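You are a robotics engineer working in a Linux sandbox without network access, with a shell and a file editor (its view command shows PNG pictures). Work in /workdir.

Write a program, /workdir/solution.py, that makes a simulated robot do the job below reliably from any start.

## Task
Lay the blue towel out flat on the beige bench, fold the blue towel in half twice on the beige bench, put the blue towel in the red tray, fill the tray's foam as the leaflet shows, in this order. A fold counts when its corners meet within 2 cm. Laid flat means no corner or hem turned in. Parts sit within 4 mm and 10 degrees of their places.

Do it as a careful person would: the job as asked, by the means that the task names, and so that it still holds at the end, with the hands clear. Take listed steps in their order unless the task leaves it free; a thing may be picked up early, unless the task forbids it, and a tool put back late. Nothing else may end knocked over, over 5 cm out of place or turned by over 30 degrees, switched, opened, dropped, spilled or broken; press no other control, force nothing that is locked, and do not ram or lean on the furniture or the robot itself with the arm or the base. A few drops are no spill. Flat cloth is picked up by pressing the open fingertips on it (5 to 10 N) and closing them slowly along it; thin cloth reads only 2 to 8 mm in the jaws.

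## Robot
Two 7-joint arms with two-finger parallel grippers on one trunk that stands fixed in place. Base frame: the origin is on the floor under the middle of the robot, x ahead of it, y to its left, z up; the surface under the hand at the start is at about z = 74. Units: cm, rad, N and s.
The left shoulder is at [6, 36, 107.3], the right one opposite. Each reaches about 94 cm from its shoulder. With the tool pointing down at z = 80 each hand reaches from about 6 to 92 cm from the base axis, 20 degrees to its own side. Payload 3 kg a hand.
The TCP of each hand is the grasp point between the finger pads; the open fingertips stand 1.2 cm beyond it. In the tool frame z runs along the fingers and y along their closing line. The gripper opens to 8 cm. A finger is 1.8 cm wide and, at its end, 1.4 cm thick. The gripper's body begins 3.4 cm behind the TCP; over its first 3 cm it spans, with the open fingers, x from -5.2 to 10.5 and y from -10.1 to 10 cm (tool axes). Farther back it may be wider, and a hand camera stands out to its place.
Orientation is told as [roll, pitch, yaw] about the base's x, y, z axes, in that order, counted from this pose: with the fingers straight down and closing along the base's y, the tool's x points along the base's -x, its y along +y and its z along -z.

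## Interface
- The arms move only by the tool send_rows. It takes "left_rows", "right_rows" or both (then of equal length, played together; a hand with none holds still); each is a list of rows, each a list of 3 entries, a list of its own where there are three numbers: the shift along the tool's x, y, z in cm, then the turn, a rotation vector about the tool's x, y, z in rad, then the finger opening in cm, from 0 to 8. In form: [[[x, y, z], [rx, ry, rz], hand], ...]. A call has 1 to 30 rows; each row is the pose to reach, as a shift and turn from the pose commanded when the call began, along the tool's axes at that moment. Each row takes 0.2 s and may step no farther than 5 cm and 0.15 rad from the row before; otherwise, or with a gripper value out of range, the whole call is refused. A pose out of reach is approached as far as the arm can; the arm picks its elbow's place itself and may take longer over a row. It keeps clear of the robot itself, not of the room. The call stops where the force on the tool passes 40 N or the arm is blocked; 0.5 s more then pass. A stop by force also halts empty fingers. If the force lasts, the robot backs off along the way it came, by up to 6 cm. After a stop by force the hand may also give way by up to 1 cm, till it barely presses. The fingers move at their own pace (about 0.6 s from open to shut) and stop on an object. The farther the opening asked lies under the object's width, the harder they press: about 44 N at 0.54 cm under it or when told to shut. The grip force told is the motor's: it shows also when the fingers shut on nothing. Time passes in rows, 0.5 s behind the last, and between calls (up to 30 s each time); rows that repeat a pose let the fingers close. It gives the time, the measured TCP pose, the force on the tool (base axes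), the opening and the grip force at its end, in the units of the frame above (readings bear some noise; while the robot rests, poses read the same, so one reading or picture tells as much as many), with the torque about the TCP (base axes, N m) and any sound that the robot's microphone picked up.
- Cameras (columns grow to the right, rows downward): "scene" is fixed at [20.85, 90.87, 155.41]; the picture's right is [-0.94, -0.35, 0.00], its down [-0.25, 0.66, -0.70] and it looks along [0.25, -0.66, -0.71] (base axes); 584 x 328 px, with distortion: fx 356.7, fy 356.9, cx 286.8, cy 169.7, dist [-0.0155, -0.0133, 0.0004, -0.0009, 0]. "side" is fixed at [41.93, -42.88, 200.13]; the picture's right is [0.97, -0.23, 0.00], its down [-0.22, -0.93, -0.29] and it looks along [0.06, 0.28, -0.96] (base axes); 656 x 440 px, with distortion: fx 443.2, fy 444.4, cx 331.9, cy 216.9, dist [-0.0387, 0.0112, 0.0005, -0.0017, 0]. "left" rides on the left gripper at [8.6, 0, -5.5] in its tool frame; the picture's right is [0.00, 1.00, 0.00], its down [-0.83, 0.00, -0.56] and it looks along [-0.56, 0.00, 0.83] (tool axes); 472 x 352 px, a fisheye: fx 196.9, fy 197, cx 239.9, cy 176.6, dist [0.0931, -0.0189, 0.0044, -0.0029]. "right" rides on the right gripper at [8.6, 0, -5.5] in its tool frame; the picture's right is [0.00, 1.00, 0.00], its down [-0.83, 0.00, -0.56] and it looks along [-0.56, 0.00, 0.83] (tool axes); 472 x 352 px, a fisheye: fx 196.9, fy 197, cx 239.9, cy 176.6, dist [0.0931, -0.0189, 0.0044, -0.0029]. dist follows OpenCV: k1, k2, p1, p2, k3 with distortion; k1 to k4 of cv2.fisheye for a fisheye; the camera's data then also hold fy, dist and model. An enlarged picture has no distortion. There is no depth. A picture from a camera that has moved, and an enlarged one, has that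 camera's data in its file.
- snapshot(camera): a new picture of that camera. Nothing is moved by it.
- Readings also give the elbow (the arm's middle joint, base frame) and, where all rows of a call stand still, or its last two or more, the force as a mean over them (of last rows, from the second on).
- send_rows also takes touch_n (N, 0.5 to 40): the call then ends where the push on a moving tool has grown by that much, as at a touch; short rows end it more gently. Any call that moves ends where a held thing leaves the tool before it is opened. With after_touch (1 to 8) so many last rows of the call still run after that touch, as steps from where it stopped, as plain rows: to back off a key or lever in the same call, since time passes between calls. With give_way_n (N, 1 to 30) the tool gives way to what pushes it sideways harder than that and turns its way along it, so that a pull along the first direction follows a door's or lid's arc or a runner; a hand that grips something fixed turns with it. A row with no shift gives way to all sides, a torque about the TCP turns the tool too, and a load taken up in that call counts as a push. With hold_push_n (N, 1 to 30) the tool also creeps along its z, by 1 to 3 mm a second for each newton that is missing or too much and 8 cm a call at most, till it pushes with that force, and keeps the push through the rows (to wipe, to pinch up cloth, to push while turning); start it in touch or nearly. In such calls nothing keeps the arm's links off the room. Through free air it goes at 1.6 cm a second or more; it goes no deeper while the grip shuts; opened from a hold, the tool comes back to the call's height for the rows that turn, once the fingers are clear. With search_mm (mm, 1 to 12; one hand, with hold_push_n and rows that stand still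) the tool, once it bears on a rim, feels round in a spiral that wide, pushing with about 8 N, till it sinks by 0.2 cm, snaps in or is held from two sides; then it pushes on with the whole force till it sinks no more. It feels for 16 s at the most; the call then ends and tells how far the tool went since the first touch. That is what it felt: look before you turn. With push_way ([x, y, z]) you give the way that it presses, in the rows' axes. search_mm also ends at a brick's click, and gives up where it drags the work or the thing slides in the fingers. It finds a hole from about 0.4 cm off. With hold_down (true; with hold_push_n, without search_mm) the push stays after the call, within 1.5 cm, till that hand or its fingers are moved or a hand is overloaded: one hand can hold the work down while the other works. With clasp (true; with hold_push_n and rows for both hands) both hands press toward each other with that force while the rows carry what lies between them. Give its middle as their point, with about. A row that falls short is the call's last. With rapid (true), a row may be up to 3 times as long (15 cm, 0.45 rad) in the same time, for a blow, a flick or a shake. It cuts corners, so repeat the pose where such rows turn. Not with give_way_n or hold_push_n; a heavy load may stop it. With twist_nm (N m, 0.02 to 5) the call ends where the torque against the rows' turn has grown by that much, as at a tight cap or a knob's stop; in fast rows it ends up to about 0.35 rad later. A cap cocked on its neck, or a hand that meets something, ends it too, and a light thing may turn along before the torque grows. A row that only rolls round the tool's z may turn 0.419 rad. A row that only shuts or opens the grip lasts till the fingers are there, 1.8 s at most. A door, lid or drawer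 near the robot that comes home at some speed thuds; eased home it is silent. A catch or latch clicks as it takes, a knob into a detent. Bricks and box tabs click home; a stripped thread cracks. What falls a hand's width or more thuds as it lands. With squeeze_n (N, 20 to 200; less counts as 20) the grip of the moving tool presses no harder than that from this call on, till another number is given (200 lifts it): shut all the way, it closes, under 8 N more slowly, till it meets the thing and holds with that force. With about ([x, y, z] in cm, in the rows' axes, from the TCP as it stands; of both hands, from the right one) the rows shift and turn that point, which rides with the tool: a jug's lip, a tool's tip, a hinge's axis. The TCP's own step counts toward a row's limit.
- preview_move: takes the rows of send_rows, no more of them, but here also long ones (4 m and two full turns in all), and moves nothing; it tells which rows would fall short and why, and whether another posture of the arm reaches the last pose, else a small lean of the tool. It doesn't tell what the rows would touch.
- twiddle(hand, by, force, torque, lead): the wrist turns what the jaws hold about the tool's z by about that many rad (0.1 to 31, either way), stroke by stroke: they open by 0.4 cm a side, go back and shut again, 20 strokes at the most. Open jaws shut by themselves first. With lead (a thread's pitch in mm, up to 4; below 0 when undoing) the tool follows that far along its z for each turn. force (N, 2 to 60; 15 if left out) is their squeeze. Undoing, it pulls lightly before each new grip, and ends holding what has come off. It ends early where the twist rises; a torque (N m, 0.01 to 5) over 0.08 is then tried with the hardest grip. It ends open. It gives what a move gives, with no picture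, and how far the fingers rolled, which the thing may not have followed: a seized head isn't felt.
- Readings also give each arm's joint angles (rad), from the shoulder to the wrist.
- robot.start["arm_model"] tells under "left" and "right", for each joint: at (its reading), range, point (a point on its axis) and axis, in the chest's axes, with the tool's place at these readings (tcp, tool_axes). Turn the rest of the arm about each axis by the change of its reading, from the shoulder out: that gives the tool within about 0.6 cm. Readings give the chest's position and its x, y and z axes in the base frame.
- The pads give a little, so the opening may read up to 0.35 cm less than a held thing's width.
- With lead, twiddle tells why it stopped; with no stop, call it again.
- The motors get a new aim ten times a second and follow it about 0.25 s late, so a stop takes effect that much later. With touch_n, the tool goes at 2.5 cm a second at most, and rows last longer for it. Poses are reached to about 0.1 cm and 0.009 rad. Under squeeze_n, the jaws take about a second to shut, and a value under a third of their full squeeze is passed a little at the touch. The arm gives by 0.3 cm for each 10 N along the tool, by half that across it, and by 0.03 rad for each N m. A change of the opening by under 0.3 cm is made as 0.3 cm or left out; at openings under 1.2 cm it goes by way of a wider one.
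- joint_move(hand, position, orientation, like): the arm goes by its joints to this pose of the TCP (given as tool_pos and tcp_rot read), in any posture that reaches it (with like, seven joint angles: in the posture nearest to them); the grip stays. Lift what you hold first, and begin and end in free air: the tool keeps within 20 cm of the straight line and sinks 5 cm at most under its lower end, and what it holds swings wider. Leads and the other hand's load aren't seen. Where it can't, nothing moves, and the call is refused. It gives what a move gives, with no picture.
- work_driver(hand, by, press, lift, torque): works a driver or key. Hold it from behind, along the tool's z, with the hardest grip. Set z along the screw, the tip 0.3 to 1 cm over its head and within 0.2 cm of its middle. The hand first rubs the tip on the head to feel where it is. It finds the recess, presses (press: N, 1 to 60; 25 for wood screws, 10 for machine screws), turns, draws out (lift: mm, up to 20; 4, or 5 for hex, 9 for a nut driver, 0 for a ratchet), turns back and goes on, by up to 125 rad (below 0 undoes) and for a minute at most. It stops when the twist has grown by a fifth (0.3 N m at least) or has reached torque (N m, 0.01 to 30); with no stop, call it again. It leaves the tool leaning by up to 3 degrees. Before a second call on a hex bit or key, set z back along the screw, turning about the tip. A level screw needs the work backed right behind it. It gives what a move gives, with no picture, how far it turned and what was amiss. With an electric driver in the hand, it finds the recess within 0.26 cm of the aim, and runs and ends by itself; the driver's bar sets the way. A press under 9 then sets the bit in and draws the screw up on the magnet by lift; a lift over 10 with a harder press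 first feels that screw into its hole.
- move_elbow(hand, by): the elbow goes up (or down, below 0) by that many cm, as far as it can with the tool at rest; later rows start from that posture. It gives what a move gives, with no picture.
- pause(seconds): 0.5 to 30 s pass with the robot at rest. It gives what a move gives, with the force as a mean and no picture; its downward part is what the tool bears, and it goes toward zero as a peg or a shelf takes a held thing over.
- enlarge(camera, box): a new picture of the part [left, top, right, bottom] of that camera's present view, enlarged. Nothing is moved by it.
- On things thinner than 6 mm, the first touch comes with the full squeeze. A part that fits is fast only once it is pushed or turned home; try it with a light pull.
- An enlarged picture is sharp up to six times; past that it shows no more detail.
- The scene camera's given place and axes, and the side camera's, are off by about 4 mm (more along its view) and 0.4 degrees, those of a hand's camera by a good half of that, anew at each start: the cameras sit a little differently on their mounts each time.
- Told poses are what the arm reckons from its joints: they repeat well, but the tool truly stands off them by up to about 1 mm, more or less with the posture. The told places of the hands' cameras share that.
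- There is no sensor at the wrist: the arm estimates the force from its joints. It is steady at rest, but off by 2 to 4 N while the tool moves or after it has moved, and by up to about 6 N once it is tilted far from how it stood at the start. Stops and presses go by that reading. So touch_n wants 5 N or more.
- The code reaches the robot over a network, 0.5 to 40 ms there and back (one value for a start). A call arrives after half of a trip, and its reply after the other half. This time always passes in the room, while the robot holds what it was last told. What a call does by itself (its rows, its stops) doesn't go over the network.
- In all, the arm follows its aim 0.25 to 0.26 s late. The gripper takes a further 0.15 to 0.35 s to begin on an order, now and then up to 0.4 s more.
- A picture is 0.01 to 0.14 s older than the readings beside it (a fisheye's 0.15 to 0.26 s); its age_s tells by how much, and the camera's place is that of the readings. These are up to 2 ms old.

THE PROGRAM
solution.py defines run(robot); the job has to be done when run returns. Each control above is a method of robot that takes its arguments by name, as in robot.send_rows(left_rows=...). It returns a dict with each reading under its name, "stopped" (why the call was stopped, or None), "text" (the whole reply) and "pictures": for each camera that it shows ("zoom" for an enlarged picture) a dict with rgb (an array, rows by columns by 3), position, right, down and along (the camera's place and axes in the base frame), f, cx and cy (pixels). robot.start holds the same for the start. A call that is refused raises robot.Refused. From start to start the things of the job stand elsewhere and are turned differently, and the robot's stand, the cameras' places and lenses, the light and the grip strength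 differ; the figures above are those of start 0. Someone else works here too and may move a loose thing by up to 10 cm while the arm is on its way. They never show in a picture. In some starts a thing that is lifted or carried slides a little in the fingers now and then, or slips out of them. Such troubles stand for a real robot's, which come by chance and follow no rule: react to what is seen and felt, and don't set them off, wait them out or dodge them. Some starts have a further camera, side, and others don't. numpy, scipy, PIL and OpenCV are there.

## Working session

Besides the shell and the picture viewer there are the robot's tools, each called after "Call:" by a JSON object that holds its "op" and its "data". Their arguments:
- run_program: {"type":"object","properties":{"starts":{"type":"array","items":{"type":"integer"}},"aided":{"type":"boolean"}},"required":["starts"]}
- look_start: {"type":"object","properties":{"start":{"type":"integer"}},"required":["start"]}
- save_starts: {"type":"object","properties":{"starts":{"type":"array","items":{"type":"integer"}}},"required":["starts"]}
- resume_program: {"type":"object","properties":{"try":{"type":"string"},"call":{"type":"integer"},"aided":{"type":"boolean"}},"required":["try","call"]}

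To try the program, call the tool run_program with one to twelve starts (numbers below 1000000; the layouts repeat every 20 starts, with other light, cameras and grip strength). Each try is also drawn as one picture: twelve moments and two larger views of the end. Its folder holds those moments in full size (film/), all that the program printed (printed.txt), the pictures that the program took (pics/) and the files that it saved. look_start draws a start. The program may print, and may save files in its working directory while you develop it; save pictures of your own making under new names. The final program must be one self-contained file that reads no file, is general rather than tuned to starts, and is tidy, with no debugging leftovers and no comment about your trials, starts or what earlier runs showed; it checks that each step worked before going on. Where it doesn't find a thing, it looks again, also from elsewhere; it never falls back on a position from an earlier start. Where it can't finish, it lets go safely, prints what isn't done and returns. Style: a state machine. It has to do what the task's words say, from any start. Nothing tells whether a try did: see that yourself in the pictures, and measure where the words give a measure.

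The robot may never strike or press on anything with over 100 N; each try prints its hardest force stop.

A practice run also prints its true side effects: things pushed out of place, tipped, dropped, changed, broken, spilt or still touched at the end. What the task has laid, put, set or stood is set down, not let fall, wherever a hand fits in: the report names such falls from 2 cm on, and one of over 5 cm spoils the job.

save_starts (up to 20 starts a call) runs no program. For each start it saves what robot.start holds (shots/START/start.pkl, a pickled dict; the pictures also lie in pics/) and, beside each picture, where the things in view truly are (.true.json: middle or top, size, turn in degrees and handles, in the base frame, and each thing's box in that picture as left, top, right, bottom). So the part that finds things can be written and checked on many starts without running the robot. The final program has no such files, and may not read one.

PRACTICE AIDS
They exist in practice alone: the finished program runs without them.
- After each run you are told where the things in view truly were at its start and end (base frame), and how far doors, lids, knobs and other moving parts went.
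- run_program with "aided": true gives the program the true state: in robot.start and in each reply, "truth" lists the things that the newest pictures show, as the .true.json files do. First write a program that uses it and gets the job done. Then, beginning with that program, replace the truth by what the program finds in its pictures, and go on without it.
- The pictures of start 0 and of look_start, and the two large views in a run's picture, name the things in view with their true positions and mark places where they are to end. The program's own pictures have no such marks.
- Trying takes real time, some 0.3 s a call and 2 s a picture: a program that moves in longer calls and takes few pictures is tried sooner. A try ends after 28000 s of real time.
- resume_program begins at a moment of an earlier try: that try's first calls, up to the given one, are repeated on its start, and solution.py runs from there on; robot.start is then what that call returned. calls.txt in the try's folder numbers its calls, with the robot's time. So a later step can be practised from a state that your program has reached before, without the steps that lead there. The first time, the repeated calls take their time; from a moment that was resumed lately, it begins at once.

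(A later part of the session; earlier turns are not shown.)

```bash
cd /workdir; cat src/5_job.py; cat tmp/batch.py; cat devrun.py
```

```text
# ---------------------------------------------------------------- the job

STEPS = ("lay the towel flat", "fold it twice", "put it in the tray", "fill the foam", "put the tray back")

# state: (how often it may be entered, where to go on after a setback in it)
STATES = {
    "survey": (3, "survey"),
    "clear": (8, "clear"),
    "make_room": (12, "make_room"),
    "assess": (40, "make_room"),
    "spread": (12, "make_room"),
    "draw_out": (14, "make_room"),
    "shake_out": (10, "make_room"),
    "fold_once": (7, "make_room"),
    "fold_twice": (7, "make_room"),
    "even_out": (7, "make_room"),
    "stow": (6, "make_room"),
    "settle": (2, "dock"),
    "dock": (10, "dock"),
    "fill": (20, "dock"),
    "seat": (6, "dock"),
    "tidy": (3, "tidy"),
}


class Job:
    """The state machine: each state does its step, checks it and names the next state."""

    def __init__(self, robot):
        self.robot, self.rig = robot, Rig(robot)
        self.bench = Bench(self.rig)
        self.towel = Towel(self.rig, self.bench)
        self.visits, self.misses, self.done, self.rim = Counter(), Counter(), set(), None
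        self.tried, self.sitting = [], set()

    def run(self, state="survey"):
        while state:
            limit, fallback = STATES[state]
            self.visits[state] += 1
            if self.visits[state] > limit:
                print(f"Giving up on '{state}'.")
                state = None if state in ("survey", "tidy") else "tidy"
                continue
            try:
                print('>>', state, self.mark()) #DEV
                state = getattr(self, state)()
            except (Setback, self.robot.Refused) as trouble:
                print(f"Setback in '{state}': {trouble}")
                self.let_go()
                state = fallback
        undone = [step for step in STEPS if step not in self.done]
        print("Not done: " + "; ".join(undone) if undone else "The job is done.")

    def let_go(self):
        """Puts down whatever is held and takes the open hands up."""
        rig, bench = self.rig, self.bench
        with suppress(Setback, self.robot.Refused):
            if bench.carried and rig.width[bench.carried[0]] > 1:
                bench.set_down(*bench.carried)
            elif not bench.carried and self.towel.lane is not None:
                self.towel.put_down()
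        bench.carried = None
        for hand in HANDS:
            with suppress(self.robot.Refused):
                rig.fingers(**{hand: [min(8, max(rig.aim[hand][6], rig.width[hand] + 1.5, 3))] * 3})
                rig.attempt(**{hand: in_reach(hand, filled(way(z=max(88, rig.aim[hand][2])), rig.aim[hand]))})

    # ----- making ready

    def survey(self):
        self.bench.survey()
        self.towel.lane = self.bench.home[1] + 23.7
        self.towel.centre = self.towel.hint = vec(self.bench.edge + 22, self.towel.lane + 7)
        return "clear"

    def in_the_way(self, part, pose):
        return pose[1] - part.width() / 2 < self.bench.home[1] + 53

    def clear(self):
        """Stands the parts that are in the towel's way farther off."""
        bench = self.bench
        if self.visits["clear"] > 1:
            self.towel.ready(ELBOW_UP)
        bench.find_loose()
        while True:
            blocking = [part for part, pose in bench.parts.items() if self.in_the_way(part, pose)]
            if not blocking:
                bench.withdraw("left")
                return "make_room"
            part = max(blocking, key=lambda p: p.height - 3 * self.misses[p])
            self.misses[part] += 1
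            bench.shift("left", part, bench.free_spot("left", part, (bench.edge + 4, bench.leaflet[0] - 7), (bench.home[1] + 57, bench.end - 4)))
            self.misses[part] = 0

    def make_room(self):
        """Has the tray a little to the right, and the arms ready for the towel."""
        bench = self.bench
        if norm(bench.tray[:2] - bench.berth()[:2]) > 1.5:
            if self.visits["make_room"] > 1:
                self.towel.ready(ELBOW_UP)
            bench.slide_tray(bench.berth())
        bench.heap = bench.heap[:0]
        self.towel.ready(ELBOW_OUT)
        return "assess"

    # ----- the towel

    def look(self, folds):
        """Looks at the towel; tells whether it lies neatly with so many folds."""
        self.rim = self.towel.view(*((13, 105) if folds == 2 else (21, 116)))
        self.info(folds) #DEV
        return is_neat(self.towel.scene, self.rim, folds)

    def juts(self):
        """Whether the doubled towel lies as the second fold needs it, with its near right corner over the bench's edge."""
        box = Rectangle(self.rim)
        return box.size[0] > box.size[1] and heading(box.u) < -0.1 and self.bench.edge - self.rim[:, 0].min() > 0.7

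    def assess(self):
        """Takes up the folding where it stopped, or chooses what brings the towel nearer to lying flat."""
        flat, box = self.look(0), Rectangle(self.rim)
        if STEPS[1] in self.done and self.overhang() < 0.5:
            return "settle"
        if STEPS[0] in self.done and is_neat(self.towel.scene, self.rim, 2) and self.misses["stow"] < 3:
            self.misses["stow"] += 1
            self.done.add(STEPS[1])
            return "stow"
        if STEPS[0] in self.done and is_neat(self.towel.scene, self.rim, 1) and self.juts() and self.misses["fold"] < 2:
            self.misses["fold"] += 1
            return "fold_twice"
        self.done -= set(STEPS[:3])
        self.misses["stow"] = self.misses["fold"] = 0
        near = box.centre[0] - box.size[0] / 2 - self.bench.edge
        if flat and abs(box.centre[1] - self.towel.lane) < 4 and near < 6:
            self.done.add(STEPS[0])
            self.tried = []
            return "fold_once"
        if box.size[1] > 25 and area(self.rim) > 450 and near < 1 and self.tried[-2:] != ["draw_out"] * 2:
            return "draw_out"
        if area(self.rim) < 320 and self.visits["fold_twice"] and "shake_out" not in self.tried[-1:]:
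            return "shake_out"
        patience = 4 if area(self.rim) > 700 else 2
        return "shake_out" if self.tried[-patience:] == ["spread"] * patience else "spread"

    def spread(self):
        """Takes the likeliest hem; of a towel that keeps a corner turned in, one that ends at that corner."""
        candidates = hems(self.rim)[:4]
        if area(self.rim) > 0.95 * TOWEL_SIDE ** 2:
            self.misses["flat"] += 1
            candidates = candidates if self.misses["flat"] % 2 else candidates[::-1]
        choice = self.towel.hem_grasps(self.rim, candidates)
        if not choice:
            return "shake_out"
        self.towel.spread(*choice)
        self.tried.append("spread")
        return "assess"

    def draw_out(self):
        self.tried.append("draw_out")
        self.towel.draw_out(self.rim)
        return "assess"

    def shake_out(self):
        self.tried.append("shake_out")
        self.towel.shake_out(self.rim)
        return "assess"

    def fold_once(self):
        self.towel.fold_once(self.rim)
        need(self.look(1), "the first fold is not neat")
        return "fold_twice"

    def fold_twice(self):
        self.towel.fold_twice(self.rim)
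        self.look(2)
        need(np.abs(Rectangle(self.rim).size - 17.3).max() < 1.8, "the towel is not folded twice")
        return "even_out"

    def stroke(self, turn, floor):
        """Strokes the top layer home, if it lies short of the corner that is ahead and to the right of a heading."""
        for _ in range(2):
            u = towards(turn + wrap(heading(Rectangle(self.rim).u) - turn, np.pi / 2))
            options = [(*axes, shortfall(self.towel.scene, self.rim, *axes)) for axes in ((u, -perp(u)), (-perp(u), u))]
            out, side, short = max(options, key=lambda option: option[2])
            print('  short', [o[2] for o in options]) #DEV
            if not short:
                break
            self.towel.stroke(corner_of(self.rim, out, side), out, side, short, floor)
            self.look(2)

    def even_out(self):
        self.stroke(0, 0)
        need(is_neat(self.towel.scene, self.rim, 2), "the second fold is not neat")
        self.done.add(STEPS[1])
        return "stow"

    def overhang(self):
        """How far the towel reaches beyond the tray's compartment."""
        tray = self.bench.tray
        along = towards(tray[3])
        return box_distance((self.rim - posed(COMPARTMENT, tray)[:2]) @ np.array([along, perp(along)]).T, (11.1, 10.7)).max()

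    def stow(self):
        self.bench.slide_tray(self.bench.berth())
        self.towel.stow(self.rim)
        self.look(2)
        print('  inside %.1f' % self.overhang(), 'groove %.1f' % grooves(self.towel.scene, self.rim, 2.2)) #DEV
        need(self.overhang() < 5, "the towel is not in the tray")
        return "settle"

    def settle(self):
        """Makes good what the way into the tray has shifted."""
        if self.overhang() < 0.5:
            self.stroke(np.pi / 2, COMPARTMENT[2])
        if self.overhang() < 0.5 and grooves(self.towel.scene, self.rim, 2.2) < 6:
            self.done.add(STEPS[2])
        return "dock"

    # ----- the foam

    def dock(self):
        """Brings the foam within the left hand's reach, and finds it and the parts that are still to go in."""
        bench = self.bench
        self.towel.ready(ELBOW_UP)
        bench.withdraw("left")
        bench.slide_tray(bench.dock())
        bench.find_loose()
        need(not bench.lost or self.visits["dock"] > 3, "not in sight: " + ", ".join(part.name for part in bench.lost))
        if not bench.loose():
            return "tidy"
        bench.gauge_foam("left")
        return "fill"

    def fill(self):
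        self.bench.insert("left", self.bench.loose()[0])
        return "seat"

    def seat(self):
        """Checks the part that went in last, and works it home if it sits askew."""
        bench, part = self.bench, self.bench.seated[-1]
        for tries in range(4):
            if bench.sits("left", part):
                self.sitting.add(part)
                break
            if tries < 3:
                bench.reseat("left", part)
        if len(self.sitting) == len(LEAFLET_ORDER):
            self.done.add(STEPS[3])
        return "fill" if bench.loose() else "tidy"

    def tidy(self):
        """Slides the tray back to where it stood and takes the hands away."""
        bench = self.bench
        if STEPS[3] not in self.done:
            self.towel.ready(ELBOW_UP)
        bench.withdraw("left")
        bench.slide_tray(bench.home)
        self.done.add(STEPS[4])


def run(robot):
    Job(robot).run()
import sys; sys.path.insert(0,'/workdir')
from devrun import *
def go(j,r):
    main.V.update(pics=0)
    main.STATES.update(fold_twice=(3,'make_room'),stow=(2,'make_room'),spread=(5,'make_room'),fold_once=(3,'make_room'),clear=(4,'clear'),dock=(5,'dock'),shake_out=(3,'make_room'),draw_out=(6,'make_room'))
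    j.dock=lambda: None; j.tidy=lambda: None
    j.run()
def run(robot): guard(robot,go)
import sys,traceback,pickle,os
import main
from main import *
from dev import Spy
NAMES={p.name:p for p in LEAFLET_ORDER}
def mark(j):
    b,t,r=j.bench,j.towel,j.robot
    S=dict(aim={h:a.copy() for h,a in j.rig.aim.items()},trim=j.rig.trim,mount=j.rig.mount,bench={k:v for k,v in vars(b).items() if k not in('rig','parts','seated','carried','fallen','lost')},parts={p.name:q for p,q in b.parts.items()},seated=[p.name for p in b.seated],towel=dict(centre=t.centre,lane=t.lane,hint=t.hint),job=dict(visits=j.visits,done=j.done,rim=j.rim,tried=j.tried),scene=t.scene if j.rim is not None and len(j.done)==1 else None)
    pickle.dump(S,open('state%d.pkl'%r.n,'wb')); return '@%d t%.0f'%(r.n,r.t)
def restore(j,run,n):
    S=pickle.load(open('/workdir/runs/%s_start%d/state%d.pkl'%(run,j.robot.no,n),'rb'))
    j.rig.aim,j.rig.trim,j.rig.mount=S['aim'],S['trim'],S['mount']; vars(j.bench).update(S['bench']); vars(j.towel).update(S['towel']); vars(j).update(S.get('job',{})); j.towel.scene=S.get('scene')
    j.bench.parts={NAMES[k]:q for k,q in S['parts'].items()}; j.bench.seated=[NAMES[k] for k in S['seated']]
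def info(j,folds):
    r,rim,v=j.robot,j.rim,j.towel.scene; R=Rectangle(rim); r.tw('look%d'%folds); r.keep('look%d_%d'%(folds,r.n),(rim,v.rgb.astype(np.uint8),v.origin))
    print('   neat',is_neat(v,rim,folds),R.size,'area %.0f fill %.3f gap %.1f'%(area(rim),area(rim)/R.size.prod(),R.corner_gap()),'groove %.1f %.1f'%(grooves(v,rim,1.0),grooves(v,rim,1.8)),'c',R.centre-[r.edge,j.towel.lane],'%.2f'%heading(R.u))
Job.mark=mark; Job.info=info
def guard(robot,go):
    r=Spy(robot)
    try: go(Job(r),r)
    except Setback as e: print('ABORT',e)
    except Exception: print(traceback.format_exc())
    r.report()
def variant(V):
    p='/workdir/tmp/count'; n=int(open(p).read()); open(p,'w').write(str(n+1)); print('variant',n,V[n%len(V)]); return V[n%len(V)]
def truth(r,parts=LEAFLET_ORDER):
    print('   T',' '.join('%s %s t%s y%s'%(p.name[:3],r.truth[p.name]['centre'],r.truth[p.name].get('tilt'),r.truth[p.name]['yaw']) for p in parts if p.name in r.truth))
def topple(j,part):
    b,rig=j.bench,j.rig; goal=b.parts[part].copy(); b.inspect('left',part,goal); put=b.take('left',part,b.parts[part]); a=rig.aim['left']
    tip=a[4:6]@perp(towards(a[3])); d=0.75 if tip<0.2 else -0.75
    if part is BITS and rig.width['left']<3: lean=a[4:6]+leaning(perp(towards(a[3])),0.7); z=a[2]+4
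    else: lean=a[4:6]+leaning(towards(a[3]),d); z=a[2]+0.5
    rig.move(left=[way(z=z),way(lean=lean)]); b.let_go('left',6); print()
def falls(j,r):
    main.V['fall']=1; j.survey(); b,rig=j.bench,j.rig; j.clear()
    if r.no%2:
        spot=b.free_spot('left',OIL,(b.edge+10,b.leaflet[0]-12),(b.home[1]+50,b.end-10))
        for tip in (-0.8,0.95):
            yaw=-1.57; p=way(spot,92,yaw,leaning(towards(yaw),tip),0); rig.move(left=[way(z=100),filled(way(z=100),p),p])
            print('room',room(filled(way(z=80),p),b.obstacles()))
            if room(filled(way(z=79),p),b.obstacles())>0.3: rig.move(left=way(z=81)); rig.attempt(step=.4,options={'touch_n':6},left=way(z=75)); print('tip',tip,rig.pos['left'])
            rig.move(left=way(z=95))
        b.withdraw('left')
    for group in ((OIL,COUPLING,BITS),(LOCK,PLUGS)):
        for part in group:
            try: topple(j,part)
            except Setback as e: print('topple',e); j.let_go()
        for k in range(2):
            try: b.find_loose(); print('found; lost',[p.name for p in b.lost]); truth(r); break
            except (Setback,r.Refused) as e: print('SETBACK',e); j.let_go(); truth(r)
    r.snapshot(camera='scene'); truth(r)
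def sabotage(j):
    b,rig=j.bench,j.rig; let_go=b.let_go; seen=set()
    def bad(hand,opening):
        if b.carried and b.carried[1] in b.seated and b.carried[1] not in seen:
            seen.add(b.carried[1]); a=rig.aim[hand].copy(); d=towards(len(seen)*2.1)*(0.7 if b.carried[1] in(TIN,OIL,BITS) else 0.5)
            rig.move(**{hand:[way(z=a[2]+2.2),way(a[:2]+d)]}); opening+=1
        let_go(hand,opening)
    b.let_go=bad; sits=b.sits
    def s2(h,p): ok=sits(h,p); truth(j.robot,[p]); return ok
    b.sits=s2
def once(j):
    ft=j.fold_twice
    def f():
        try: return ft()
        except Setback as e: print('STOP',e); j.let_go(); return None
    j.fold_twice=f
def at_stow(j,run,state,look):
    aim=dict(j.rig.aim); restore(j,run,state); j.rig.aim=aim; j.bench.tray=j.bench.berth()
    j.rim=pickle.load(open('/workdir/runs/%s_start%d/look2_%d.pkl'%(run,j.robot.no,look),'rb'))[0][0]
    j.towel.stow(j.rim); j.look(2)
```

```bash
cd /workdir; cat src/0_base.py src/2_rig.py
```

```text
"""Spreads and folds the blue towel, stows it in the red tray and fills the tray's foam."""
import re
from collections import Counter
from contextlib import suppress
from dataclasses import dataclass
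from itertools import product
from typing import Callable, NamedTuple

import cv2
import numpy as np
from scipy.ndimage import gaussian_filter1d, map_coordinates
from scipy.optimize import least_squares, minimize
from scipy.spatial.transform import Rotation

HANDS = ("left", "right")
SIGN = {"left": 1.0, "right": -1.0}
SHOULDER = {"left": np.array([6.0, 36.0, 107.3]), "right": np.array([6.0, -36.0, 107.3])}
DOWN = np.diag([-1.0, 1.0, -1.0])
BENCH_Z, POCKET_Z, FOAM_Z = 74.0, 74.5, 76.26
TOWEL_SIDE = 33.3
V = dict() #DEV


class Setback(Exception):
    """A step did not come off; the state machine decides how to go on."""


def need(condition, complaint):
    if not condition:
        raise Setback(complaint)


# ---------------------------------------------------------------- geometry

def vec(*values):
    return np.array(values, float)


AHEAD, LEFT = vec(1, 0), vec(0, 1)


def norm(v):
    return np.linalg.norm(v, axis=-1)


def unit(v):
    return np.asarray(v, float) / (norm(v)[..., None] + 1e-12)


def perp(v):
    return vec(-v[1], v[0])


def heading(v):
    return float(np.arctan2(v[1], v[0]))


def towards(angle):
    return vec(np.cos(angle), np.sin(angle))


def wrap(angle, period=2 * np.pi):
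    return (angle + period / 2) % period - period / 2


def bearing(hand, xy):
    return heading(np.asarray(xy)[:2] - SHOULDER[hand][:2])


def grid(*ranges):
    return np.stack(np.meshgrid(*ranges, indexing="ij"), -1)


def posed(points, pose):
    """Points of a thing that stands at pose [x, y, z, yaw]."""
    c, s = towards(pose[3])
    return np.asarray(points) @ np.array([[c, s, 0], [-s, c, 0], [0, 0, 1]]) + pose[:3]


def box_distance(offsets, half):
    """Signed distance from a box about the origin."""
    out = np.abs(offsets) - half
    return norm(np.maximum(out, 0)) + np.minimum(out.max(-1), 0)


def frame(yaw, lean=(0.0, 0.0)):
    """Tool axes: fingers down, turned by yaw, then leant by a level rotation vector."""
    turn = Rotation.from_rotvec([lean[0], lean[1], 0]) * Rotation.from_rotvec([0, 0, yaw])
    return turn.as_matrix() @ DOWN


def leaning(side, angle):
    """The lean that takes the gripper's body toward a side."""
    return perp(unit(side)) * angle


def way(xy=None, z=None, yaw=None, lean=None, grip=None):
    """A waypoint [x, y, z, yaw, lean x, lean y, opening]; what is left out stays as it is."""
    blank = (np.nan, np.nan)
    parts = (*(blank if xy is None else xy[:2]), z, yaw, *(blank if lean is None else lean), grip)
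    return np.array([np.nan if v is None else v for v in parts], float)


def filled(waypoint, before):
    return np.where(np.isnan(waypoint), before, waypoint)


def turned(*profile):
    """Points on a body of revolution, from (height, radius) pairs."""
    return np.array([[*(r * towards(a)), z] for z, r in profile for a in np.arange(32) * np.pi / 16])


def boxed(*profile):
    """Points round a block, from (height, half length, half width)."""
    steps = np.linspace(-1, 1, 5 + int(1.5 * profile[0][1]))
    rim = [(i, j) for i in steps for j in steps if 1 in (abs(i), abs(j))]
    return np.array([[i * a, j * b, z] for z, a, b in profile for i, j in rim])


COMPASS = np.array([towards(a) for a in np.arange(24) * np.pi / 12]).T


# ---------------------------------------------------------------- the things of the job

@dataclass(eq=False)
class Part:
    name: str
    colour: Callable        # which tints belong to its coloured portion
    marker: np.ndarray      # points on that portion
    body: np.ndarray        # points on all of it
    waist: float            # the height up to which its sides are straight
    pocket: tuple           # its place in the tray: x, y, yaw
    hole: tuple             # the pocket's radius, or its half length and half width
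    period: float = 0.0     # the turn after which it looks the same; 0 if it is round

    def width(self, twist=0.0):
        return 2 * (self.body[:, :2] @ perp(towards(twist))).max()

    @property
    def height(self):
        return self.body[:, 2].max()

    @property
    def fallen(self):
        """Its points when it lies on its side with its top ahead."""
        return self.body[:, [2, 0, 1]] + vec(0, 0, self.width() / 2)


OIL = Part("oil bottle", lambda u, v, w: (u > 0.6) & (v > -0.15), turned((5.95, 0.74), (7.07, 0.74), (8.6, 0.1)),
           turned((0, 1.58), (2.5, 1.58), (5, 1.58), (7.1, 0.74), (8, 0.3), (8.6, 0.1)), 5.0, (-13.5, -7.5, 0), (1.67,))
TIN = Part("grease tin", lambda u, v, w: (u < -0.62) & (v < 0.05), turned((2.8, 2.4), (3.6, 2.4)),
           turned((0, 2.35), (2.5, 2.4), (3.6, 2.4)), 3.6, (-13.0, 7.0, 0), (2.45,))
BITS = Part("bit case", lambda u, v, w: (u > 0.3) & (v < -0.25), boxed((2.42, 2.6, 1.0), (4.05, 2.6, 1.0), (4.2, 2.45, 0.85)),
            boxed((0, 2.65, 1.08), (2.5, 2.65, 1.08), (4.2, 2.65, 1.08)), 4.1, (-7.5, 0.53, np.pi / 2), (2.76, 1.19), np.pi)
LOCK = Part("threadlock bottle", lambda u, v, w: (u < -0.3) & (v > 0.42), turned((3.95, 1.15), (4.03, 1.15)),
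            turned((0, 1.15), (2, 1.15), (4.3, 1.15), (4.9, 0.7), (6, 0.62), (7.1, 0.15)), 4.0, (-14.0, -0.37, 0), (1.22,))
COUPLING = Part("air coupling", lambda u, v, w: w < 0.72, turned((4.2, 0.6)),
                turned((0, 0.8), (2.1, 0.8), (2.3, 1.03), (4.2, 1.03)), 4.1, (-7.5, -7.5, 0), (0.93,))
PLUGS = Part("earplug case", lambda u, v, w: (u > 0) & (u < 0.5) & (v > 0.3), boxed((2.82, 1.19, 1.19), (3.85, 1.19, 1.19), (4, 1.04, 1.04)),
             boxed((0, 1.28, 1.28), (2.5, 1.28, 1.28), (4, 1.28, 1.28)), 3.9, (-7.2, 8.0, 0), (1.39, 1.39), np.pi / 2)
LEAFLET_ORDER = (OIL, TIN, BITS, LOCK, COUPLING, PLUGS)
TRAY = boxed((0, 17.1, 11.2), (3, 17.1, 11.2))
COMPARTMENT = vec(6.5, 0, 0.4)
LEAFLET = np.array([[10.2 * up, along, 28.7 * up] for up in np.linspace(0, 1, 20) for along in np.linspace(0, 42, 22)])


def pocket_of(part, tray):
    return vec(*posed([*part.pocket[:2], POCKET_Z - BENCH_Z], tray), tray[3] + part.pocket[2])
# ---------------------------------------------------------------- the arms

class Rig:
    """The two arms, moved through waypoints in the base frame."""

    def __init__(self, robot):
        self.robot = robot
        self.pos, self.axes, self.aim, self.width, self.force, self.joints = {}, {}, {}, {}, {}, {}
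        self.mount, self.text = {}, ""
        self.read(robot.start)
        for h in HANDS:
            self.aim[h] = self.measured(h, min(8.0, self.width[h]))
            cam, back = dict(robot.start["pictures"][h]), self.axes[h].T
            cam["position"] = back @ (cam["position"] - self.pos[h])
            cam.update({k: back @ cam[k] for k in ("right", "down", "along")})
            self.mount[h] = cam
        self.trim = {h: np.zeros(6) for h in HANDS}

    def read(self, reply):
        self.text = reply.get("text", "")
        for h in HANDS:
            self.pos[h] = vec(*reply[h + "_tool_pos"])
            self.axes[h] = Rotation.from_euler("xyz", reply[h + "_tcp_rot"]).as_matrix() @ DOWN
            self.width[h] = reply[h + "_gripper_width"]
            self.force[h] = vec(*reply.get(h + "_mean force", reply[h + "_ft_force"]))
            self.joints[h] = vec(*reply[h + "_joint angles"])

    def measured(self, hand, grip, about=None):
        """Where a hand is, as a waypoint; of the yaws that fit, the one nearest to about or to the wrist's turn."""
        along = self.axes[hand][:, 2]
        lean = unit(vec(along[1], -along[0])) * np.arccos(np.clip(-along[2], -1, 1))
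        yaw = heading((frame(0, lean) @ DOWN).T @ self.axes[hand] @ DOWN[:, 0])
        if about is None:
            about = bearing(hand, self.pos[hand]) + SIGN[hand] * self.joints[hand][6]
        return vec(*self.pos[hand], about + wrap(yaw - about), *lean, grip)

    def rows(self, paths, step, turn):
        """Poses in small steps through each hand's waypoints, the hands keeping time."""
        paths = {h: list(np.atleast_2d(w)) for h, w in paths.items()}
        rows = {h: [self.aim[h]] for h in paths}
        for i in range(max(map(len, paths.values()))):
            goals = {h: filled(w[min(i, len(w) - 1)], rows[h][-1]) for h, w in paths.items()}
            count = max(max(norm(d[:3]) / step, np.hypot(d[3], norm(d[4:6])) / turn + 0.05)
                        for d in (goals[h] - rows[h][-1] for h in paths))
            for h in paths:
                line = np.linspace(rows[h][-1], goals[h], int(np.ceil(count)) + 1)[1:]
                line[:, 6] = goals[h][6]
                rows[h].extend(line)
        return {h: poses[1:] for h, poses in rows.items()}

    def feasible(self, **paths):
        """Whether the arms could run through waypoints without falling short."""
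        rows = {h + "_rows": self.relative(h, poses) for h, poses in self.rows(paths, 10, 0.5).items()}
        self.preview = self.robot.preview_move(**rows)["text"]
        return "fall short" not in self.preview

    def attempt(self, step=4.5, turn=0.145, hold=0, options=None, **paths):
        """Runs the hands through their waypoints, together; tells whether they got to the last."""
        rows = {h: poses + poses[-1:] * hold for h, poses in self.rows(paths, step, turn).items()}
        return all(self.send({h: rows[h][first:first + 30] for h in paths}, options or {})
                   for first in range(0, len(next(iter(rows.values()))), 30))

    def move(self, **arguments):
        need(self.attempt(**arguments), "a move was cut short")

    def rub(self, step=4.5, hold=0, options=None, **paths):
        """Runs a short, light move in touch with the bench, going on from where a passing jolt stopped it."""
        rows = {h: poses + poses[-1:] * hold for h, poses in self.rows(paths, step, 0.145).items()}
        for _ in range(8):
            if self.attempt(options=options, **rows):
                return
            stop = re.search(r"stopped in row (\d+)", self.text)
            if not stop or max(norm(self.force[h]) for h in rows) > 25:
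                return
            rows = {h: poses[min(int(stop[1]), len(poses)) - 1:] for h, poses in rows.items()}

    def send(self, poses, options):
        reply = self.robot.send_rows(**{h + "_rows": self.relative(h, p) for h, p in poses.items()}, **options)
        self.read(reply)
        cut = reply["stopped"] or "approached as far" in reply["text"]
        for h, p in poses.items():
            self.aim[h] = self.measured(h, p[-1][6]) if cut or "hold_push_n" in options else p[-1]
        return not cut

    def relative(self, hand, poses):
        aim = self.aim[hand]
        back = frame(aim[3], aim[4:6]).T
        return [[(back @ (p[:3] - aim[:3])).tolist(),
                 Rotation.from_matrix(back @ frame(p[3], p[4:6])).as_rotvec().tolist(), float(p[6])] for p in poses]

    def fingers(self, options=None, **openings):
        """Rows that only work the grippers."""
        return self.attempt(options=options, **{h: [way(grip=g) for g in np.atleast_1d(gs)] for h, gs in openings.items()})

    def posture(self, hand, goal, like):
        """Takes a hand to a waypoint with its joints near the given ones."""
        angles = Rotation.from_matrix(frame(goal[3], goal[4:6]) @ DOWN).as_euler("xyz")
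        self.read(self.robot.joint_move(hand=hand, position=goal[:3].tolist(), orientation=angles.tolist(), like=list(like)))
        self.aim[hand] = self.measured(hand, self.aim[hand][6], goal[3])

    def trimmed(self, hand, cam, trim):
        """A hand's picture with its camera's place corrected by a shift and a turn in the tool's axes."""
        axes = self.axes[hand]
        turn = Rotation.from_rotvec(axes @ trim[3:]).as_matrix()
        return dict(cam, position=cam["position"] + axes @ trim[:3], **{k: turn @ cam[k] for k in ("right", "down", "along")})

    def shoot(self, hand, centre, half, z=BENCH_Z):
        """An enlarged picture of a patch of a level plane, from a hand's camera."""
        hx, hy = np.broadcast_to(half, 2)
        patch = grid(centre[0] + vec(-hx, 0, hx), centre[1] + vec(-hy, 0, hy), [z]).reshape(-1, 3)
        uv = project(self.mount[hand], (patch - self.pos[hand]) @ self.axes[hand])
        size = np.array(self.mount[hand]["rgb"].shape[1::-1])
        low = np.clip(uv.min(0), 0, size - 20)
        high = np.clip(uv.max(0), low + 20, size)
        cam = self.robot.enlarge(camera=hand, box=[int(v) for v in (*low, *high)])["pictures"]["zoom"]
        return self.trimmed(hand, cam, self.trim[hand])

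    def look(self, hand, centre, half, z=BENCH_Z, res=0.1):
        return TopView(self.shoot(hand, centre, half, z), centre, np.add(half, 2), z, res)

    def overhead(self, hand, xy, height, pitch=0.3):
        """The waypoint that puts a hand's camera over xy, or as near to that as it reaches."""
        p = vec(xy[0], xy[1], height) - frame(0, (0, pitch)) @ self.mount[hand]["position"]
        pose = way(p, p[2], 0, (0, pitch), 8)
        while norm(stretch_of(hand, pose)) > 70:
            pose[:2] += unit(SHOULDER[hand][:2] - pose[:2])
            pose[5] = max(pose[5] - 0.03, 0)
        return pose


def room(pose, obstacles):
    """The least distance between the gripper, at a waypoint, and some points."""
    q, gap = (obstacles - pose[:3]) @ frame(pose[3], pose[4:6]), pose[6] / 2
    boxes = (((0, 0, -13.4), (3.8, 10.1, 10)), ((2.65, 0, -13.4), (7.85, 5.5, 10)),
             ((0, 0, -2.1), (1.1, gap + 2.6, 1.3)), ((0, 0, 0.2), (0.9, gap + 1.5, 1.0)))
    return min(box_distance(q - middle, half).min(initial=20) for middle, half in boxes)


def shell(pose):
    """Points on the gripper's body at a waypoint."""
    housing, camera = (grid(xs, np.linspace(-y, y, 7), [-3.4, -8, -13]).reshape(-1, 3) for xs, y in (([-3.8, 0, 3.8], 10), ([-5.2, 7, 10.5], 5.5)))
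    return np.vstack([housing, camera]) @ frame(pose[3], pose[4:6]).T + pose[:3]


def stretch_of(hand, pose):
    """From an arm's shoulder to its wrist, at a waypoint."""
    along, back = frame(pose[3], pose[4:6])[:, 2], SHOULDER[hand] - pose[:3]
    return 8.8 * unit(back - along * (back @ along)) - 21.1 * along - back


def in_reach(hand, pose, least=24, homeward=None):
    """A waypoint, leant as much as it takes for the arm to be neither at full stretch nor folded up."""
    pose, homeward = pose.copy(), SHOULDER[hand][:2] - pose[:2] if homeward is None else homeward
    for _ in range(20):
        span = norm(stretch_of(hand, pose))
        if least < span < 71.3:
            break
        pose[4:6] += leaning(homeward, 0.04 if span > 50 else -0.04)
    return pose


def strain(hand, pose):
    """A penalty for a waypoint near the limits of an arm with its elbow up."""
    stretch, level = stretch_of(hand, pose), pose[3] - bearing(hand, pose)
    span, length = norm(stretch[:2]), norm(stretch)
    dip = 0.21 + np.arccos(min((length ** 2 + 475) / (78.6 * length), 1)) - np.arctan2(stretch[2], span)
    forearm = vec(*unit(stretch[:2]) * np.cos(dip), -np.sin(dip)) @ frame(pose[3], pose[4:6])
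    roll = wrap(np.arctan2(-forearm[1], -forearm[0]) - level)
    turn, bend = SIGN[hand] * (level + wrap(roll, np.pi)), np.arccos(forearm[2]) * np.cos(roll)
    return (0.05 * abs(turn) + 20 * max(0, turn - 1.7, -3.3 - turn) + 12 * max(0, 0.15 - bend)
            + 0.3 * max(0, 24 - span) + 2 * max(0, length - 68))
```

```bash
cd /workdir; sed -n 295,336p src/4_towel.py; cat dev.py; cat lg.sh st.sh; cat build.py
```

```text
    def hem_grasps(self, rim, candidates):
        """Grasps at the ends of the first hem that both hands can get at, and the turns that bring it across; or None."""
        for _, *ends in candidates:
            options, turns = [], {}
            for hand, (k, sense) in zip(HANDS, sorted(zip(ends, (1, -1)), key=lambda end: -rim[end[0], 1])):
                along = unit(rim[(k + sense * 22) % len(rim)] - rim[(k + sense * 3) % len(rim)])
                turns[hand] = wrap(heading(along) - ABREAST[hand])
                options.append(self.stances(hand, rim[k] + 1.8 * along + 1.5 * sense * perp(along), ABREAST[hand] + turns[hand], 4.0))
            for left, right in sorted(product(*options), key=lambda both: both[0][0] + both[1][0])[:12]:
                grasps = {"left": left[1], "right": right[1]}
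                apart = min(room(left[1], shell(right[1])), room(right[1], shell(left[1])))
                if apart > 1.5 and self.rig.feasible(**self.approach(grasps)):
                    print('  hem %.1f' % _, [np.round(g[:6] - [self.bench.edge, self.lane, 74, 0, 0, 0], 1) for g in grasps.values()]) #DEV
                    return grasps, turns

    def spread(self, grasps, turns):
        """Lifts the towel by the ends of a hem and lays it toward the robot, till that hem hangs over the bench's edge."""
        self.rig.move(**self.approach(grasps))
        self.pinch(grasps)
        yaws = {h: np.clip(g[3] - turns[h], *sorted((0, ABREAST[h]))) for h, g in grasps.items()}

        def held(x, z, span, back=0.0):
            return {h: filled(way(yaw=yaws[h]), p) for h, p in pair(vec(self.bench.edge + x, self.lane), z, span, back=back).items()}

        middle = np.mean([g[:2] for g in grasps.values()], 0)
        self.sweep({h: way(g[:2] + unit(middle - g[:2]) * 1.5 * (norm(middle - g[:2]) > 12), 86) for h, g in grasps.items()}, held(22, 109, 19))
        span = self.tauten(lambda s: held(22, 109, s), (20, 22.5, 24.5, 26, 27, 28, 29, 30))
        self.sweep(held(36, 107, span, 0.45), hold=3)
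        self.sweep(held(35, 103, span, 0.45), held(28, 99, span, 0.2), held(8, 81, span), step=2.5)
        self.sweep(held(OVER, 78.5, span) if span > 21 and self.trails_far() else held(6, 78, span), step=2.5, hold=1)
        self.rig.fingers(left=[2, 4, 5, 5], right=[2, 4, 5, 5])
        self.centre = vec(self.bench.edge + 14, self.lane)

    def trails_far(self):
        """Whether enough of the held towel lies on the bench to keep it there when its hem hangs over the edge."""
        blue = False
        for hand in HANDS:
            view = TopView(self.rig.robot.snapshot(camera=hand)["pictures"][hand], (self.bench.edge + 31, self.lane), (9, 20), res=0.4)
            blue = blue | is_towel(*view.tint(self.bench.paper[hand])) & view.seen
            print('  far', hand, int((is_towel(*view.tint(self.bench.paper[hand])) & view.seen).sum() * 0.16), end='') #DEV
        print() #DEV
        return blue.sum() * view.res ** 2 > 120
import re,sys,os,time,pickle
import numpy as np
np.set_printoptions(precision=2,suppress=True,legacy='1.25',linewidth=200)
class Spy:
    """logs every call"""
    def __init__(s,robot):
        s._r=robot; s.start=robot.start; s.Refused=robot.Refused; s.truth={}; s.n=0; s.t0=time.time(); s.t=0
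        s.f=open('calls.log','w',buffering=1); s._see(robot.start)
        s.no=int(re.findall(r'start(\d+)',os.getcwd())[-1])
        s.T=pickle.load(open('/workdir/data/truth.pkl','rb'))[s.no%20]
        s.edge=s.T['beige bench_top']['top'][0]-23.75; s.ty=s.T['red tray']['centre'][1]+11.5; s.o=np.array([s.edge,s.ty,74])
        if 'left' not in s.start.get('pictures',{}) or 'right' not in s.start['pictures']:
            s.start=dict(s.start); s.start['pictures']={}
            for c in('left','right'): q=robot.snapshot(camera=c); s._see(q); s.start['pictures'].update(q['pictures'])
            s.start.setdefault('arm_model',pickle.load(open('/workdir/shots/0/start.pkl','rb'))['arm_model'])
        sys.stdout=open('log.txt','w',buffering=1)
    def _see(s,r):
        for t in r.get('truth',[]): s.truth[t['name']+('_top' if 'top' in t else '')]=t
    def __getattr__(s,name):
        fn=getattr(s._r,name)
        def call(**kw):
            r=fn(**kw); s._see(r); s.n+=1
            o=' '.join(f'{k}={v}' for k,v in kw.items() if not k.endswith('rows'))
            hs=[h for h in('left','right') if h+'_rows' in kw or kw.get('hand')==h]
            l=f"{s.n} {name} {o}"
            if 'left_tool_pos' in r:
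                s.t=r['time']; l+=f" t{r['time']}"
                for h in hs: l+=f" |{h[0]}{len(kw.get(h+'_rows',[]))} {r[h+'_tool_pos']} {np.round(r[h+'_tcp_rot'],2).tolist()} w{r[h+'_gripper_width']} g{r[h+'_grip_force']} F{r[h+'_ft_force']} q{np.round(r[h+'_joint angles'],1).tolist()}"
            known=('tool_pos','tcp_rot','ft_force','torque:','gripper_width','grip_force','joint angles','elbow:','joints allow','chest ','time:','mean force','stops so far','stops so')
            ex=[x for x in r['text'].split('\n') if x.strip() and not any(k in x for k in known)] if name not in('snapshot','enlarge') else []
            if ex:
                l+=' !! '+' / '.join(ex)
                if name!='preview_move' and 'changed by as much' not in ex[0] and 'since the first touch' not in ex[0]: print(f'  !!{s.n}',re.sub(r' out of reach, approached as far as the arm can| \(the readings are from after the stop\)|; the commanded pose is now the measured one|the force on the tool passed its| \(1 is at the shoulder\)','',' / '.join(ex))[:150])
            s.f.write(l.replace(', ',',')+'\n')
            return r
        return call
    def tw(s,tag):
        t=s.truth.get('blue towel')
        if t: print(f"[{tag}] #{s.n} t{s.t:.0f}/{time.time()-s.t0:.0f}",' '.join('(%.1f %.1f %.1f)'%tuple(np.array(c)-s.o) for c in t.get('own_corners')),t.get('lies_open'),'top %.1f'%(t.get('top_z')-74),s.meet())
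        else: print(f"[{tag}] #{s.n} t{s.t:.0f}/{time.time()-s.t0:.0f}")
    def meet(s):
        o=s.own(); d=sorted(np.linalg.norm(o[i]-o[k]) for i in range(4) for k in range(i))
        return 'MEET %.1f'%d[-1] if d[-1]<8 else 'meet %.1f'%d[1] if d[1]<8 else ''
    def report(s):
        T=s.truth
        if 'red tray' not in T: return
        from main import LEAFLET_ORDER,pocket_of,vec,wrap
        t=T['red tray']; tray=vec(*t['centre'][:2],74,np.radians(t['yaw']+90)); s.tw('end')
        from main import posed
        print('   in tray',posed(np.array(T['blue towel']['own_corners'])-tray[:3],vec(0,0,0,-tray[3])).round(1).tolist())
        print('END tray',tray[:2]-s.T['red tray']['centre'][:2],'%.1f'%np.degrees(tray[3]),' '.join('%s %.2f/%.2f/%.0f'%(p.name[:3],np.linalg.norm(T[p.name]['centre'][:2]-pocket_of(p,tray)[:2]),T[p.name]['centre'][2]-s.T[p.name]['centre'][2]-.5,np.degrees(wrap(np.radians(T[p.name]['yaw'])-pocket_of(p,tray)[3],p.period)) if p.period else 0) for p in LEAFLET_ORDER if p.name in T))
    def own(s): return np.array(s.truth['blue towel']['own_corners'])[:,:2]
    def keep(s,name,obj): pickle.dump((obj,s.truth),open(name+'.pkl','wb'))

def load(f):
    import json,cv2
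    c=json.load(open(f[:-3]+'json')); c={k:(np.array(v) if isinstance(v,list) else v) for k,v in c.items()}; c['rgb']=cv2.imread(f)[...,::-1].copy(); return c
#!/bin/bash
for d in $(ls -d runs/$1* | sort -t t -k3 -n); do echo == ${d#runs/}; grep -v '^ *!![0-9]* stops so far[^/]*$' $d/log.txt | sed 's/ *!![0-9]* stops so far[^/]*$//; s/stops so far[^/]*\///' | grep -E "${2:-.}" | cut -c1-${3:-200}; done
#!/bin/bash
# condensed state trace
for d in $(ls -d runs/$1* | sort -t t -k3 -n); do echo "== ${d#runs/}"; grep -E '>>|Setback|Giving|Not done|job is|^\[look[12]|Trace|Error|^END' $d/log.txt | sed -E 's/^>> ([a-z_]*) @([0-9]*) t[0-9]*/\1/; s/^\[look([12])\].*(meet|MEET) ([0-9.]*)/<\3>/; s/^\[look[12]\].*/<->/; s/Setback in .[a-z_]*.:(.*)/{\1}/; s/make_room/mr/; s/^assess$//; s/^END.*//' | uniq | tr '\n' ' ' | tr -s ' ' | cut -c1-${2:-700}; echo; done
import glob,sys,re
src='\n\n'.join(open(f).read().rstrip()+'\n' for f in sorted(glob.glob('/workdir/src/*.py')))
open('/workdir/main.py','w').write(src)
if 'final' in sys.argv:
    out=''.join(l for l in src.splitlines(True) if '#DEV' not in l and 'DBG' not in l)
    open('/workdir/solution.py','w').write(out)
```

```bash
cd /workdir; sed -n 1,200p src/3_parts.py
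```

```text
# ---------------------------------------------------------------- the bench and its rigid things

CARRY = 0.6             # how far over the bench a part is carried
SLANTS = 0.8, -0.62     # how the hand leans before and after it turns a fallen part upright


class Bench:
    """What is known of the bench, and the handling of the tray and the parts on it."""

    def __init__(self, rig):
        self.rig = rig
        self.paper, self.parts, self.seated, self.fallen, self.lost = {}, {}, [], set(), set()
        self.tray = self.home = self.leaflet = self.edge = self.end = None
        self.heap, self.carried = np.zeros((0, 3)), None

    # ----- finding things

    def survey(self):
        rig = self.rig
        rig.move(**{h: way(z=112) for h in HANDS})
        rig.move(left=rig.overhead("left", (48, 42), 126))
        for station in ((48, -12), (50, -35), (58, 5)):
            rig.move(hold=1, right=rig.overhead("right", station, 126))
            view = TopView(rig.robot.snapshot(camera="right")["pictures"]["right"], (55, -10), (32, 50), 76, 0.2)
            self.paper["right"] = bench_colour(view)
            reds = view.patches(is_tray(*view.tint(self.paper["right"])), 250, gap=1.0)
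            if reds:
                break
        need(reds, "the tray is not in sight")
        self.tray = vec(*(reds[0].mean(0) - vec(4, 0)), BENCH_Z, 0)
        self.find_tray()
        self.home = self.tray.copy()
        rig.move(hold=1, left=rig.overhead("left", self.tray[:2] + vec(-6, 61), 120))
        view = rig.look("left", self.tray[:2] + vec(0, 65), (27, 34))
        self.paper["left"] = bench_colour(view)
        self.edge, self.end, self.leaflet = find_bench(view, self.paper["left"], self.tray)

    def find_tray(self):
        """Places the tray by its red rim, from above."""
        for offset in ((-5, 0), (-2, 8), (-2, -8)):
            self.rig.move(hold=1, right=[way(z=max(90, self.rig.pos["right"][2])),
                                         self.rig.overhead("right", self.tray[:2] + offset, 120)])
            view = self.rig.look("right", self.tray, (28, 24), 77)
            for rim in view.patches(is_tray(*view.tint(self.paper["right"])), 250, gap=1.5)[:1]:
                pose, misfit = view.match(rim, TRAY, BENCH_Z, np.arange(-0.6, 0.61, 0.1))
                self.tray = pose
                if misfit < 0.5:
                    return
        raise Setback("the tray's rim is not in sight")

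    def spot_parts(self, hand, view):
        """The loose parts on the bench in a view: their poses, and whether they have fallen over."""
        hidden = view.silhouette(posed(LEAFLET, self.leaflet), 0.3) | view.silhouette(posed(TRAY, self.tray), 0.3)
        wanted = [part for part in LEAFLET_ORDER if part not in self.seated]
        found = {part: (pose, False) for part, pose in find_parts(view, self.paper[hand], hidden, dict.fromkeys(wanted, BENCH_Z)).items()}
        for part in PAINT.keys() & wanted:
            pose, score = find_fallen(view, self.paper[hand], hidden, part)
            if score > ({OIL: 0.57, COUPLING: 0.8}.get(part, 0.62) if part in found else 0.57):
                found[part] = pose, True
            if score > 0.5: print('  fallen', part.name[:3], pose, '%.2f' % score, part in found and found[part][1]) #DEV
        return {part: spot for part, spot in found.items() if self.edge < spot[0][0] < self.edge + 50 and spot[0][1] < self.end}

    def note(self, part, pose, fallen=False):
        self.parts[part] = pose
        self.fallen = self.fallen | {part} if fallen else self.fallen - {part}
        self.lost.discard(part)

    def find_loose(self):
        """Searches the bench from above for the parts that are not in the foam, and stands up those that have fallen."""
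        self.lost = set(LEAFLET_ORDER) - set(self.seated)
        self.parts, self.fallen = {part: self.parts[part] for part in self.seated}, set()
        side = self.home[1] + 11.5
        for x, y in ((14, 50), (22, 20), (8, 64), (22, 40), (8, 30), (8, 5)):
            self.withdraw("right")
            self.rig.move(hold=1, left=[way(z=max(90, self.rig.pos["left"][2])),
                                        self.rig.overhead("left", (self.edge + x, side + y), 116)])
            for centre in grid(self.edge + max(x - 7, 11) + vec(0, 19), side + y + vec(-12, 12)).reshape(-1, 2):
                view = self.rig.look("left", centre, (12, 15), 77, 0.07)
                for part, (pose, fallen) in self.spot_parts("left", view).items():
                    if (np.abs(view.cast(posed(self.shape(part, fallen), pose).mean(0)) - centre) < vec(11.5, 14.5)).all():
                        self.note(part, pose, fallen)
            if not self.lost:
                break
        for part in list(self.fallen):
            self.stand_up("left", part)

    def note_heap(self, hand, view):
        rims = view.patches(is_towel(*view.tint(self.paper[hand])), 15)
        self.heap = np.vstack([self.heap[:0], *(np.c_[rim, np.full(len(rim), z)][::8] for rim in rims for z in (76.5, 78.5))])

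    def loose(self):
        return [part for part in LEAFLET_ORDER if part not in self.seated and part not in self.lost]

    def shape(self, part, fallen=None):
        return part.fallen if (part in self.fallen if fallen is None else fallen) else part.body

    # ----- planning

    def obstacles(self, but=None):
        others = [posed(self.shape(part), pose) for part, pose in self.parts.items() if part is not but]
        wall = grid([self.edge + 47.5], self.home[1] + np.arange(-10, 52, 2), BENCH_Z + np.arange(4, 25, 4)).reshape(-1, 3)
        return np.vstack([posed(LEAFLET, self.leaflet), wall, posed(TRAY, self.tray), self.heap, *others])

    def stance(self, hand, part, pose, hold, play, skews=(0,), across=None):
        """The best waypoint to have a part at a pose between the fingers, if may be across a yaw: (merit, room, waypoint)."""
        twist, tip, level = hold
        obstacles, period = self.obstacles(part), part.period or np.pi / 12
        obstacles = obstacles[norm(obstacles[:, :2] - pose[:2]) < 22]
        options = []
        for turns, skew in product(range(-int(5 / period), int(5 / period) + 1), skews):
            yaw = wrap(pose[3] + twist, period) + period * turns + skew
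            grasp = way(pose, pose[2] + level, yaw, leaning(towards(yaw), tip), min(part.width(twist + skew) + 2 * play, 8))
            cost = strain(hand, grasp) + (0 if across is None else 1.5 * np.cos(yaw - across) ** 2)
            if cost < 8:
                clear = room(grasp, obstacles)
                options.append((min(clear, 1.5, 4 * clear - 1.5) - cost - 5 * abs(skew), clear, grasp))
        return max(options, key=lambda option: option[0], default=(-np.inf, -np.inf, None))

    def plan(self, hand, part, goal, shallow=False):
        """Waypoints to take a part and to set it down at a goal, and the least room at either."""
        plans, highest = [], part.waist + 0.35
        skews = (0, -0.4, 0.4) if part.period and goal[2] == BENCH_Z else (0,)
        for twist, tip in product((0, np.pi / 2) if part is BITS else (0,), (0, 0.35, 0.7) if part is OIL else (0, 0.3, -0.3)):
            lowest = max(2.4 if goal[2] == BENCH_Z else 3.35 + 0.6 * abs(tip), part.waist - 0.9, part.height - 3.3 / np.cos(tip))
            for level in [highest] if shallow else np.linspace(lowest, highest, 1 + int((highest - lowest) / 0.3 + 0.5)):
                take = self.stance(hand, part, self.parts[part], (twist, tip, level), 0.5 if shallow else 0.8, skews)
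                put = self.stance(hand, part, goal, (twist, tip, level), 0.45)
                merit = take[0] + put[0] - 0.3 * twist - 2 * abs(tip) - (4 if part is OIL else 1.5) * level
                plans.append((merit, take[2], put[2], min(take[1], put[1])))
        _, grasp, put, clear = max(plans, key=lambda plan: plan[0])
        need(grasp is not None and put is not None, f"the {part.name} is out of reach")
        return grasp, put, clear

    def free_spot(self, hand, part, xs, ys):
        """A handy place in a region that keeps a part away from the others."""
        spots = grid(np.arange(*xs), np.arange(*ys)).reshape(-1, 2)
        gaps = [norm(spots - pose[:2]) - 3 * (OIL in (part, other)) for other, pose in self.parts.items() if other is not part]
        gaps.append(2 * (spots - self.leaflet[:2]) @ -towards(self.leaflet[3]) - 8)
        merit = np.minimum(np.min(gaps, 0), 10) - 0.03 * norm(spots - self.parts[part][:2])
        merit -= 0.5 * np.maximum(37 - norm(spots - SHOULDER[hand][:2]), 0)
        return vec(*spots[merit.argmax()], BENCH_Z, 0)

    def track(self, hand, goal, obstacles, radius):
        """Level points to a goal, over the bench and, where that is cheap, round what stands on it."""
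        start = self.rig.aim[hand][:2]
        vias = grid(self.edge + np.arange(4, 28, 3), np.linspace(start[1], goal[1], 7)).reshape(-1, 2)
        sheet, best = posed(LEAFLET[:22], self.leaflet)[:, :2], (np.inf, None)
        for via in ((start + goal[:2]) / 2, *vias):
            line = np.vstack([np.linspace(a, b, 2 + int(norm(b - a) / 2.5))[1:] for a, b in ((start, via), (via, goal[:2]))])
            tops = ((norm(line[:, None] - obstacles[:, :2]) < radius) * (obstacles[:, 2] - BENCH_Z)).max(1)
            span = norm(line - SHOULDER[hand][:2])
            toll = 1 + 0.6 * tops + np.maximum(35 - span, 0) + 3 * np.maximum(span - max(span[0], span[-1], 66), 0)
            toll += np.maximum(10 - norm(line[:, None] - sheet).min(1), 0)
            cost = toll @ norm(np.diff(line, axis=0, prepend=[start]))
            best = min(best, (cost, np.vstack([start, line])), key=lambda option: option[0])
        return best[1]

    def travel(self, hand, goal, lowest, part=None):
        """Takes a hand, and the part in it, over a waypoint: at the lowest height, or as much higher as is needed."""
        start, obstacles = self.rig.aim[hand], self.obstacles(part)
        below, radius = (self.carried[2][2] - BENCH_Z, part.body[:, 0].max() + 3) if part else (0, 0)
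        line = self.track(hand, goal, obstacles[len(LEAFLET)::3], radius)
        run = np.r_[0, np.cumsum(norm(np.diff(line, axis=0)) + 1e-3)]
        floor = np.array([max(lowest, obstacles[norm(obstacles[:, :2] - xy) < radius, 2].max(initial=0) + below + 1.4) for xy in line])
        if part:
            floor = np.maximum(floor, (box_distance(line - self.tray[:2], (20, 14)) < 0) * (BENCH_Z + below + 4.4))

        def route(late):
            poses = start + np.outer(np.clip((run / run[-1] - max(late, 0)) / (1 - abs(late)), 0, 1), goal - start)
            poses[:, :2], poses[:, 2], poses[:, 6] = line, floor, self.rig.width[hand]
            if part:
                poses[:, 4:6] = [posed([*start[4:6], 0], vec(0, 0, 0, yaw - start[3]))[:2] for yaw in poses[:, 3]]
            for pose in poses:
                while room(pose, obstacles) < 1.0 and pose[2] < lowest + 14:
                    pose[2] += 1
            return poses

        poses = min(map(route, (0, 0.35, -0.35)), key=lambda option: option[:, 2].sum())
        poses[:, 2] = (poses[:, 2] - 0.8 * np.abs(run[:, None] - run)).max(1)
        poses[:, 2], poses[:, 6] = np.maximum(poses[:, 2], start[2] - 0.8 * run), start[6]
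        if not part:
            poses = [poses[0], *(in_reach(hand, pose) for pose in poses[:0:-2][::-1]), way(z=lowest)]
        self.rig.move(step=4.9, hold=1, **{hand: poses})

    def withdraw(self, hand):
        """Takes an empty hand up and out to its own side."""
        y = self.home[1] + 66 if hand == "left" else min(self.home[1] - 8, -42)
        rest = way((max(self.edge + 12, 42), y), 104, 0, (0, 0), 8)
        if norm(self.rig.aim[hand][:3] - rest[:3]) > 1:
            self.rig.move(**{hand: [way(z=max(90, self.rig.aim[hand][2])), way(z=max(96, self.rig.aim[hand][2])), rest]})

    # ----- handling parts

    def hover(self, part, grasp, height):
        """The upright waypoint from which to look at a part: over it, or nearer to the robot if something is in the way."""
        obstacles = self.obstacles(part)
        poses = [way(grasp[:2] - AHEAD * back, height, grasp[3], (0, 0), 8) for back in range(7)]
        return max(poses, key=lambda pose: min(room(pose, obstacles), 1.1))

    def inspect(self, hand, part, goal):
```

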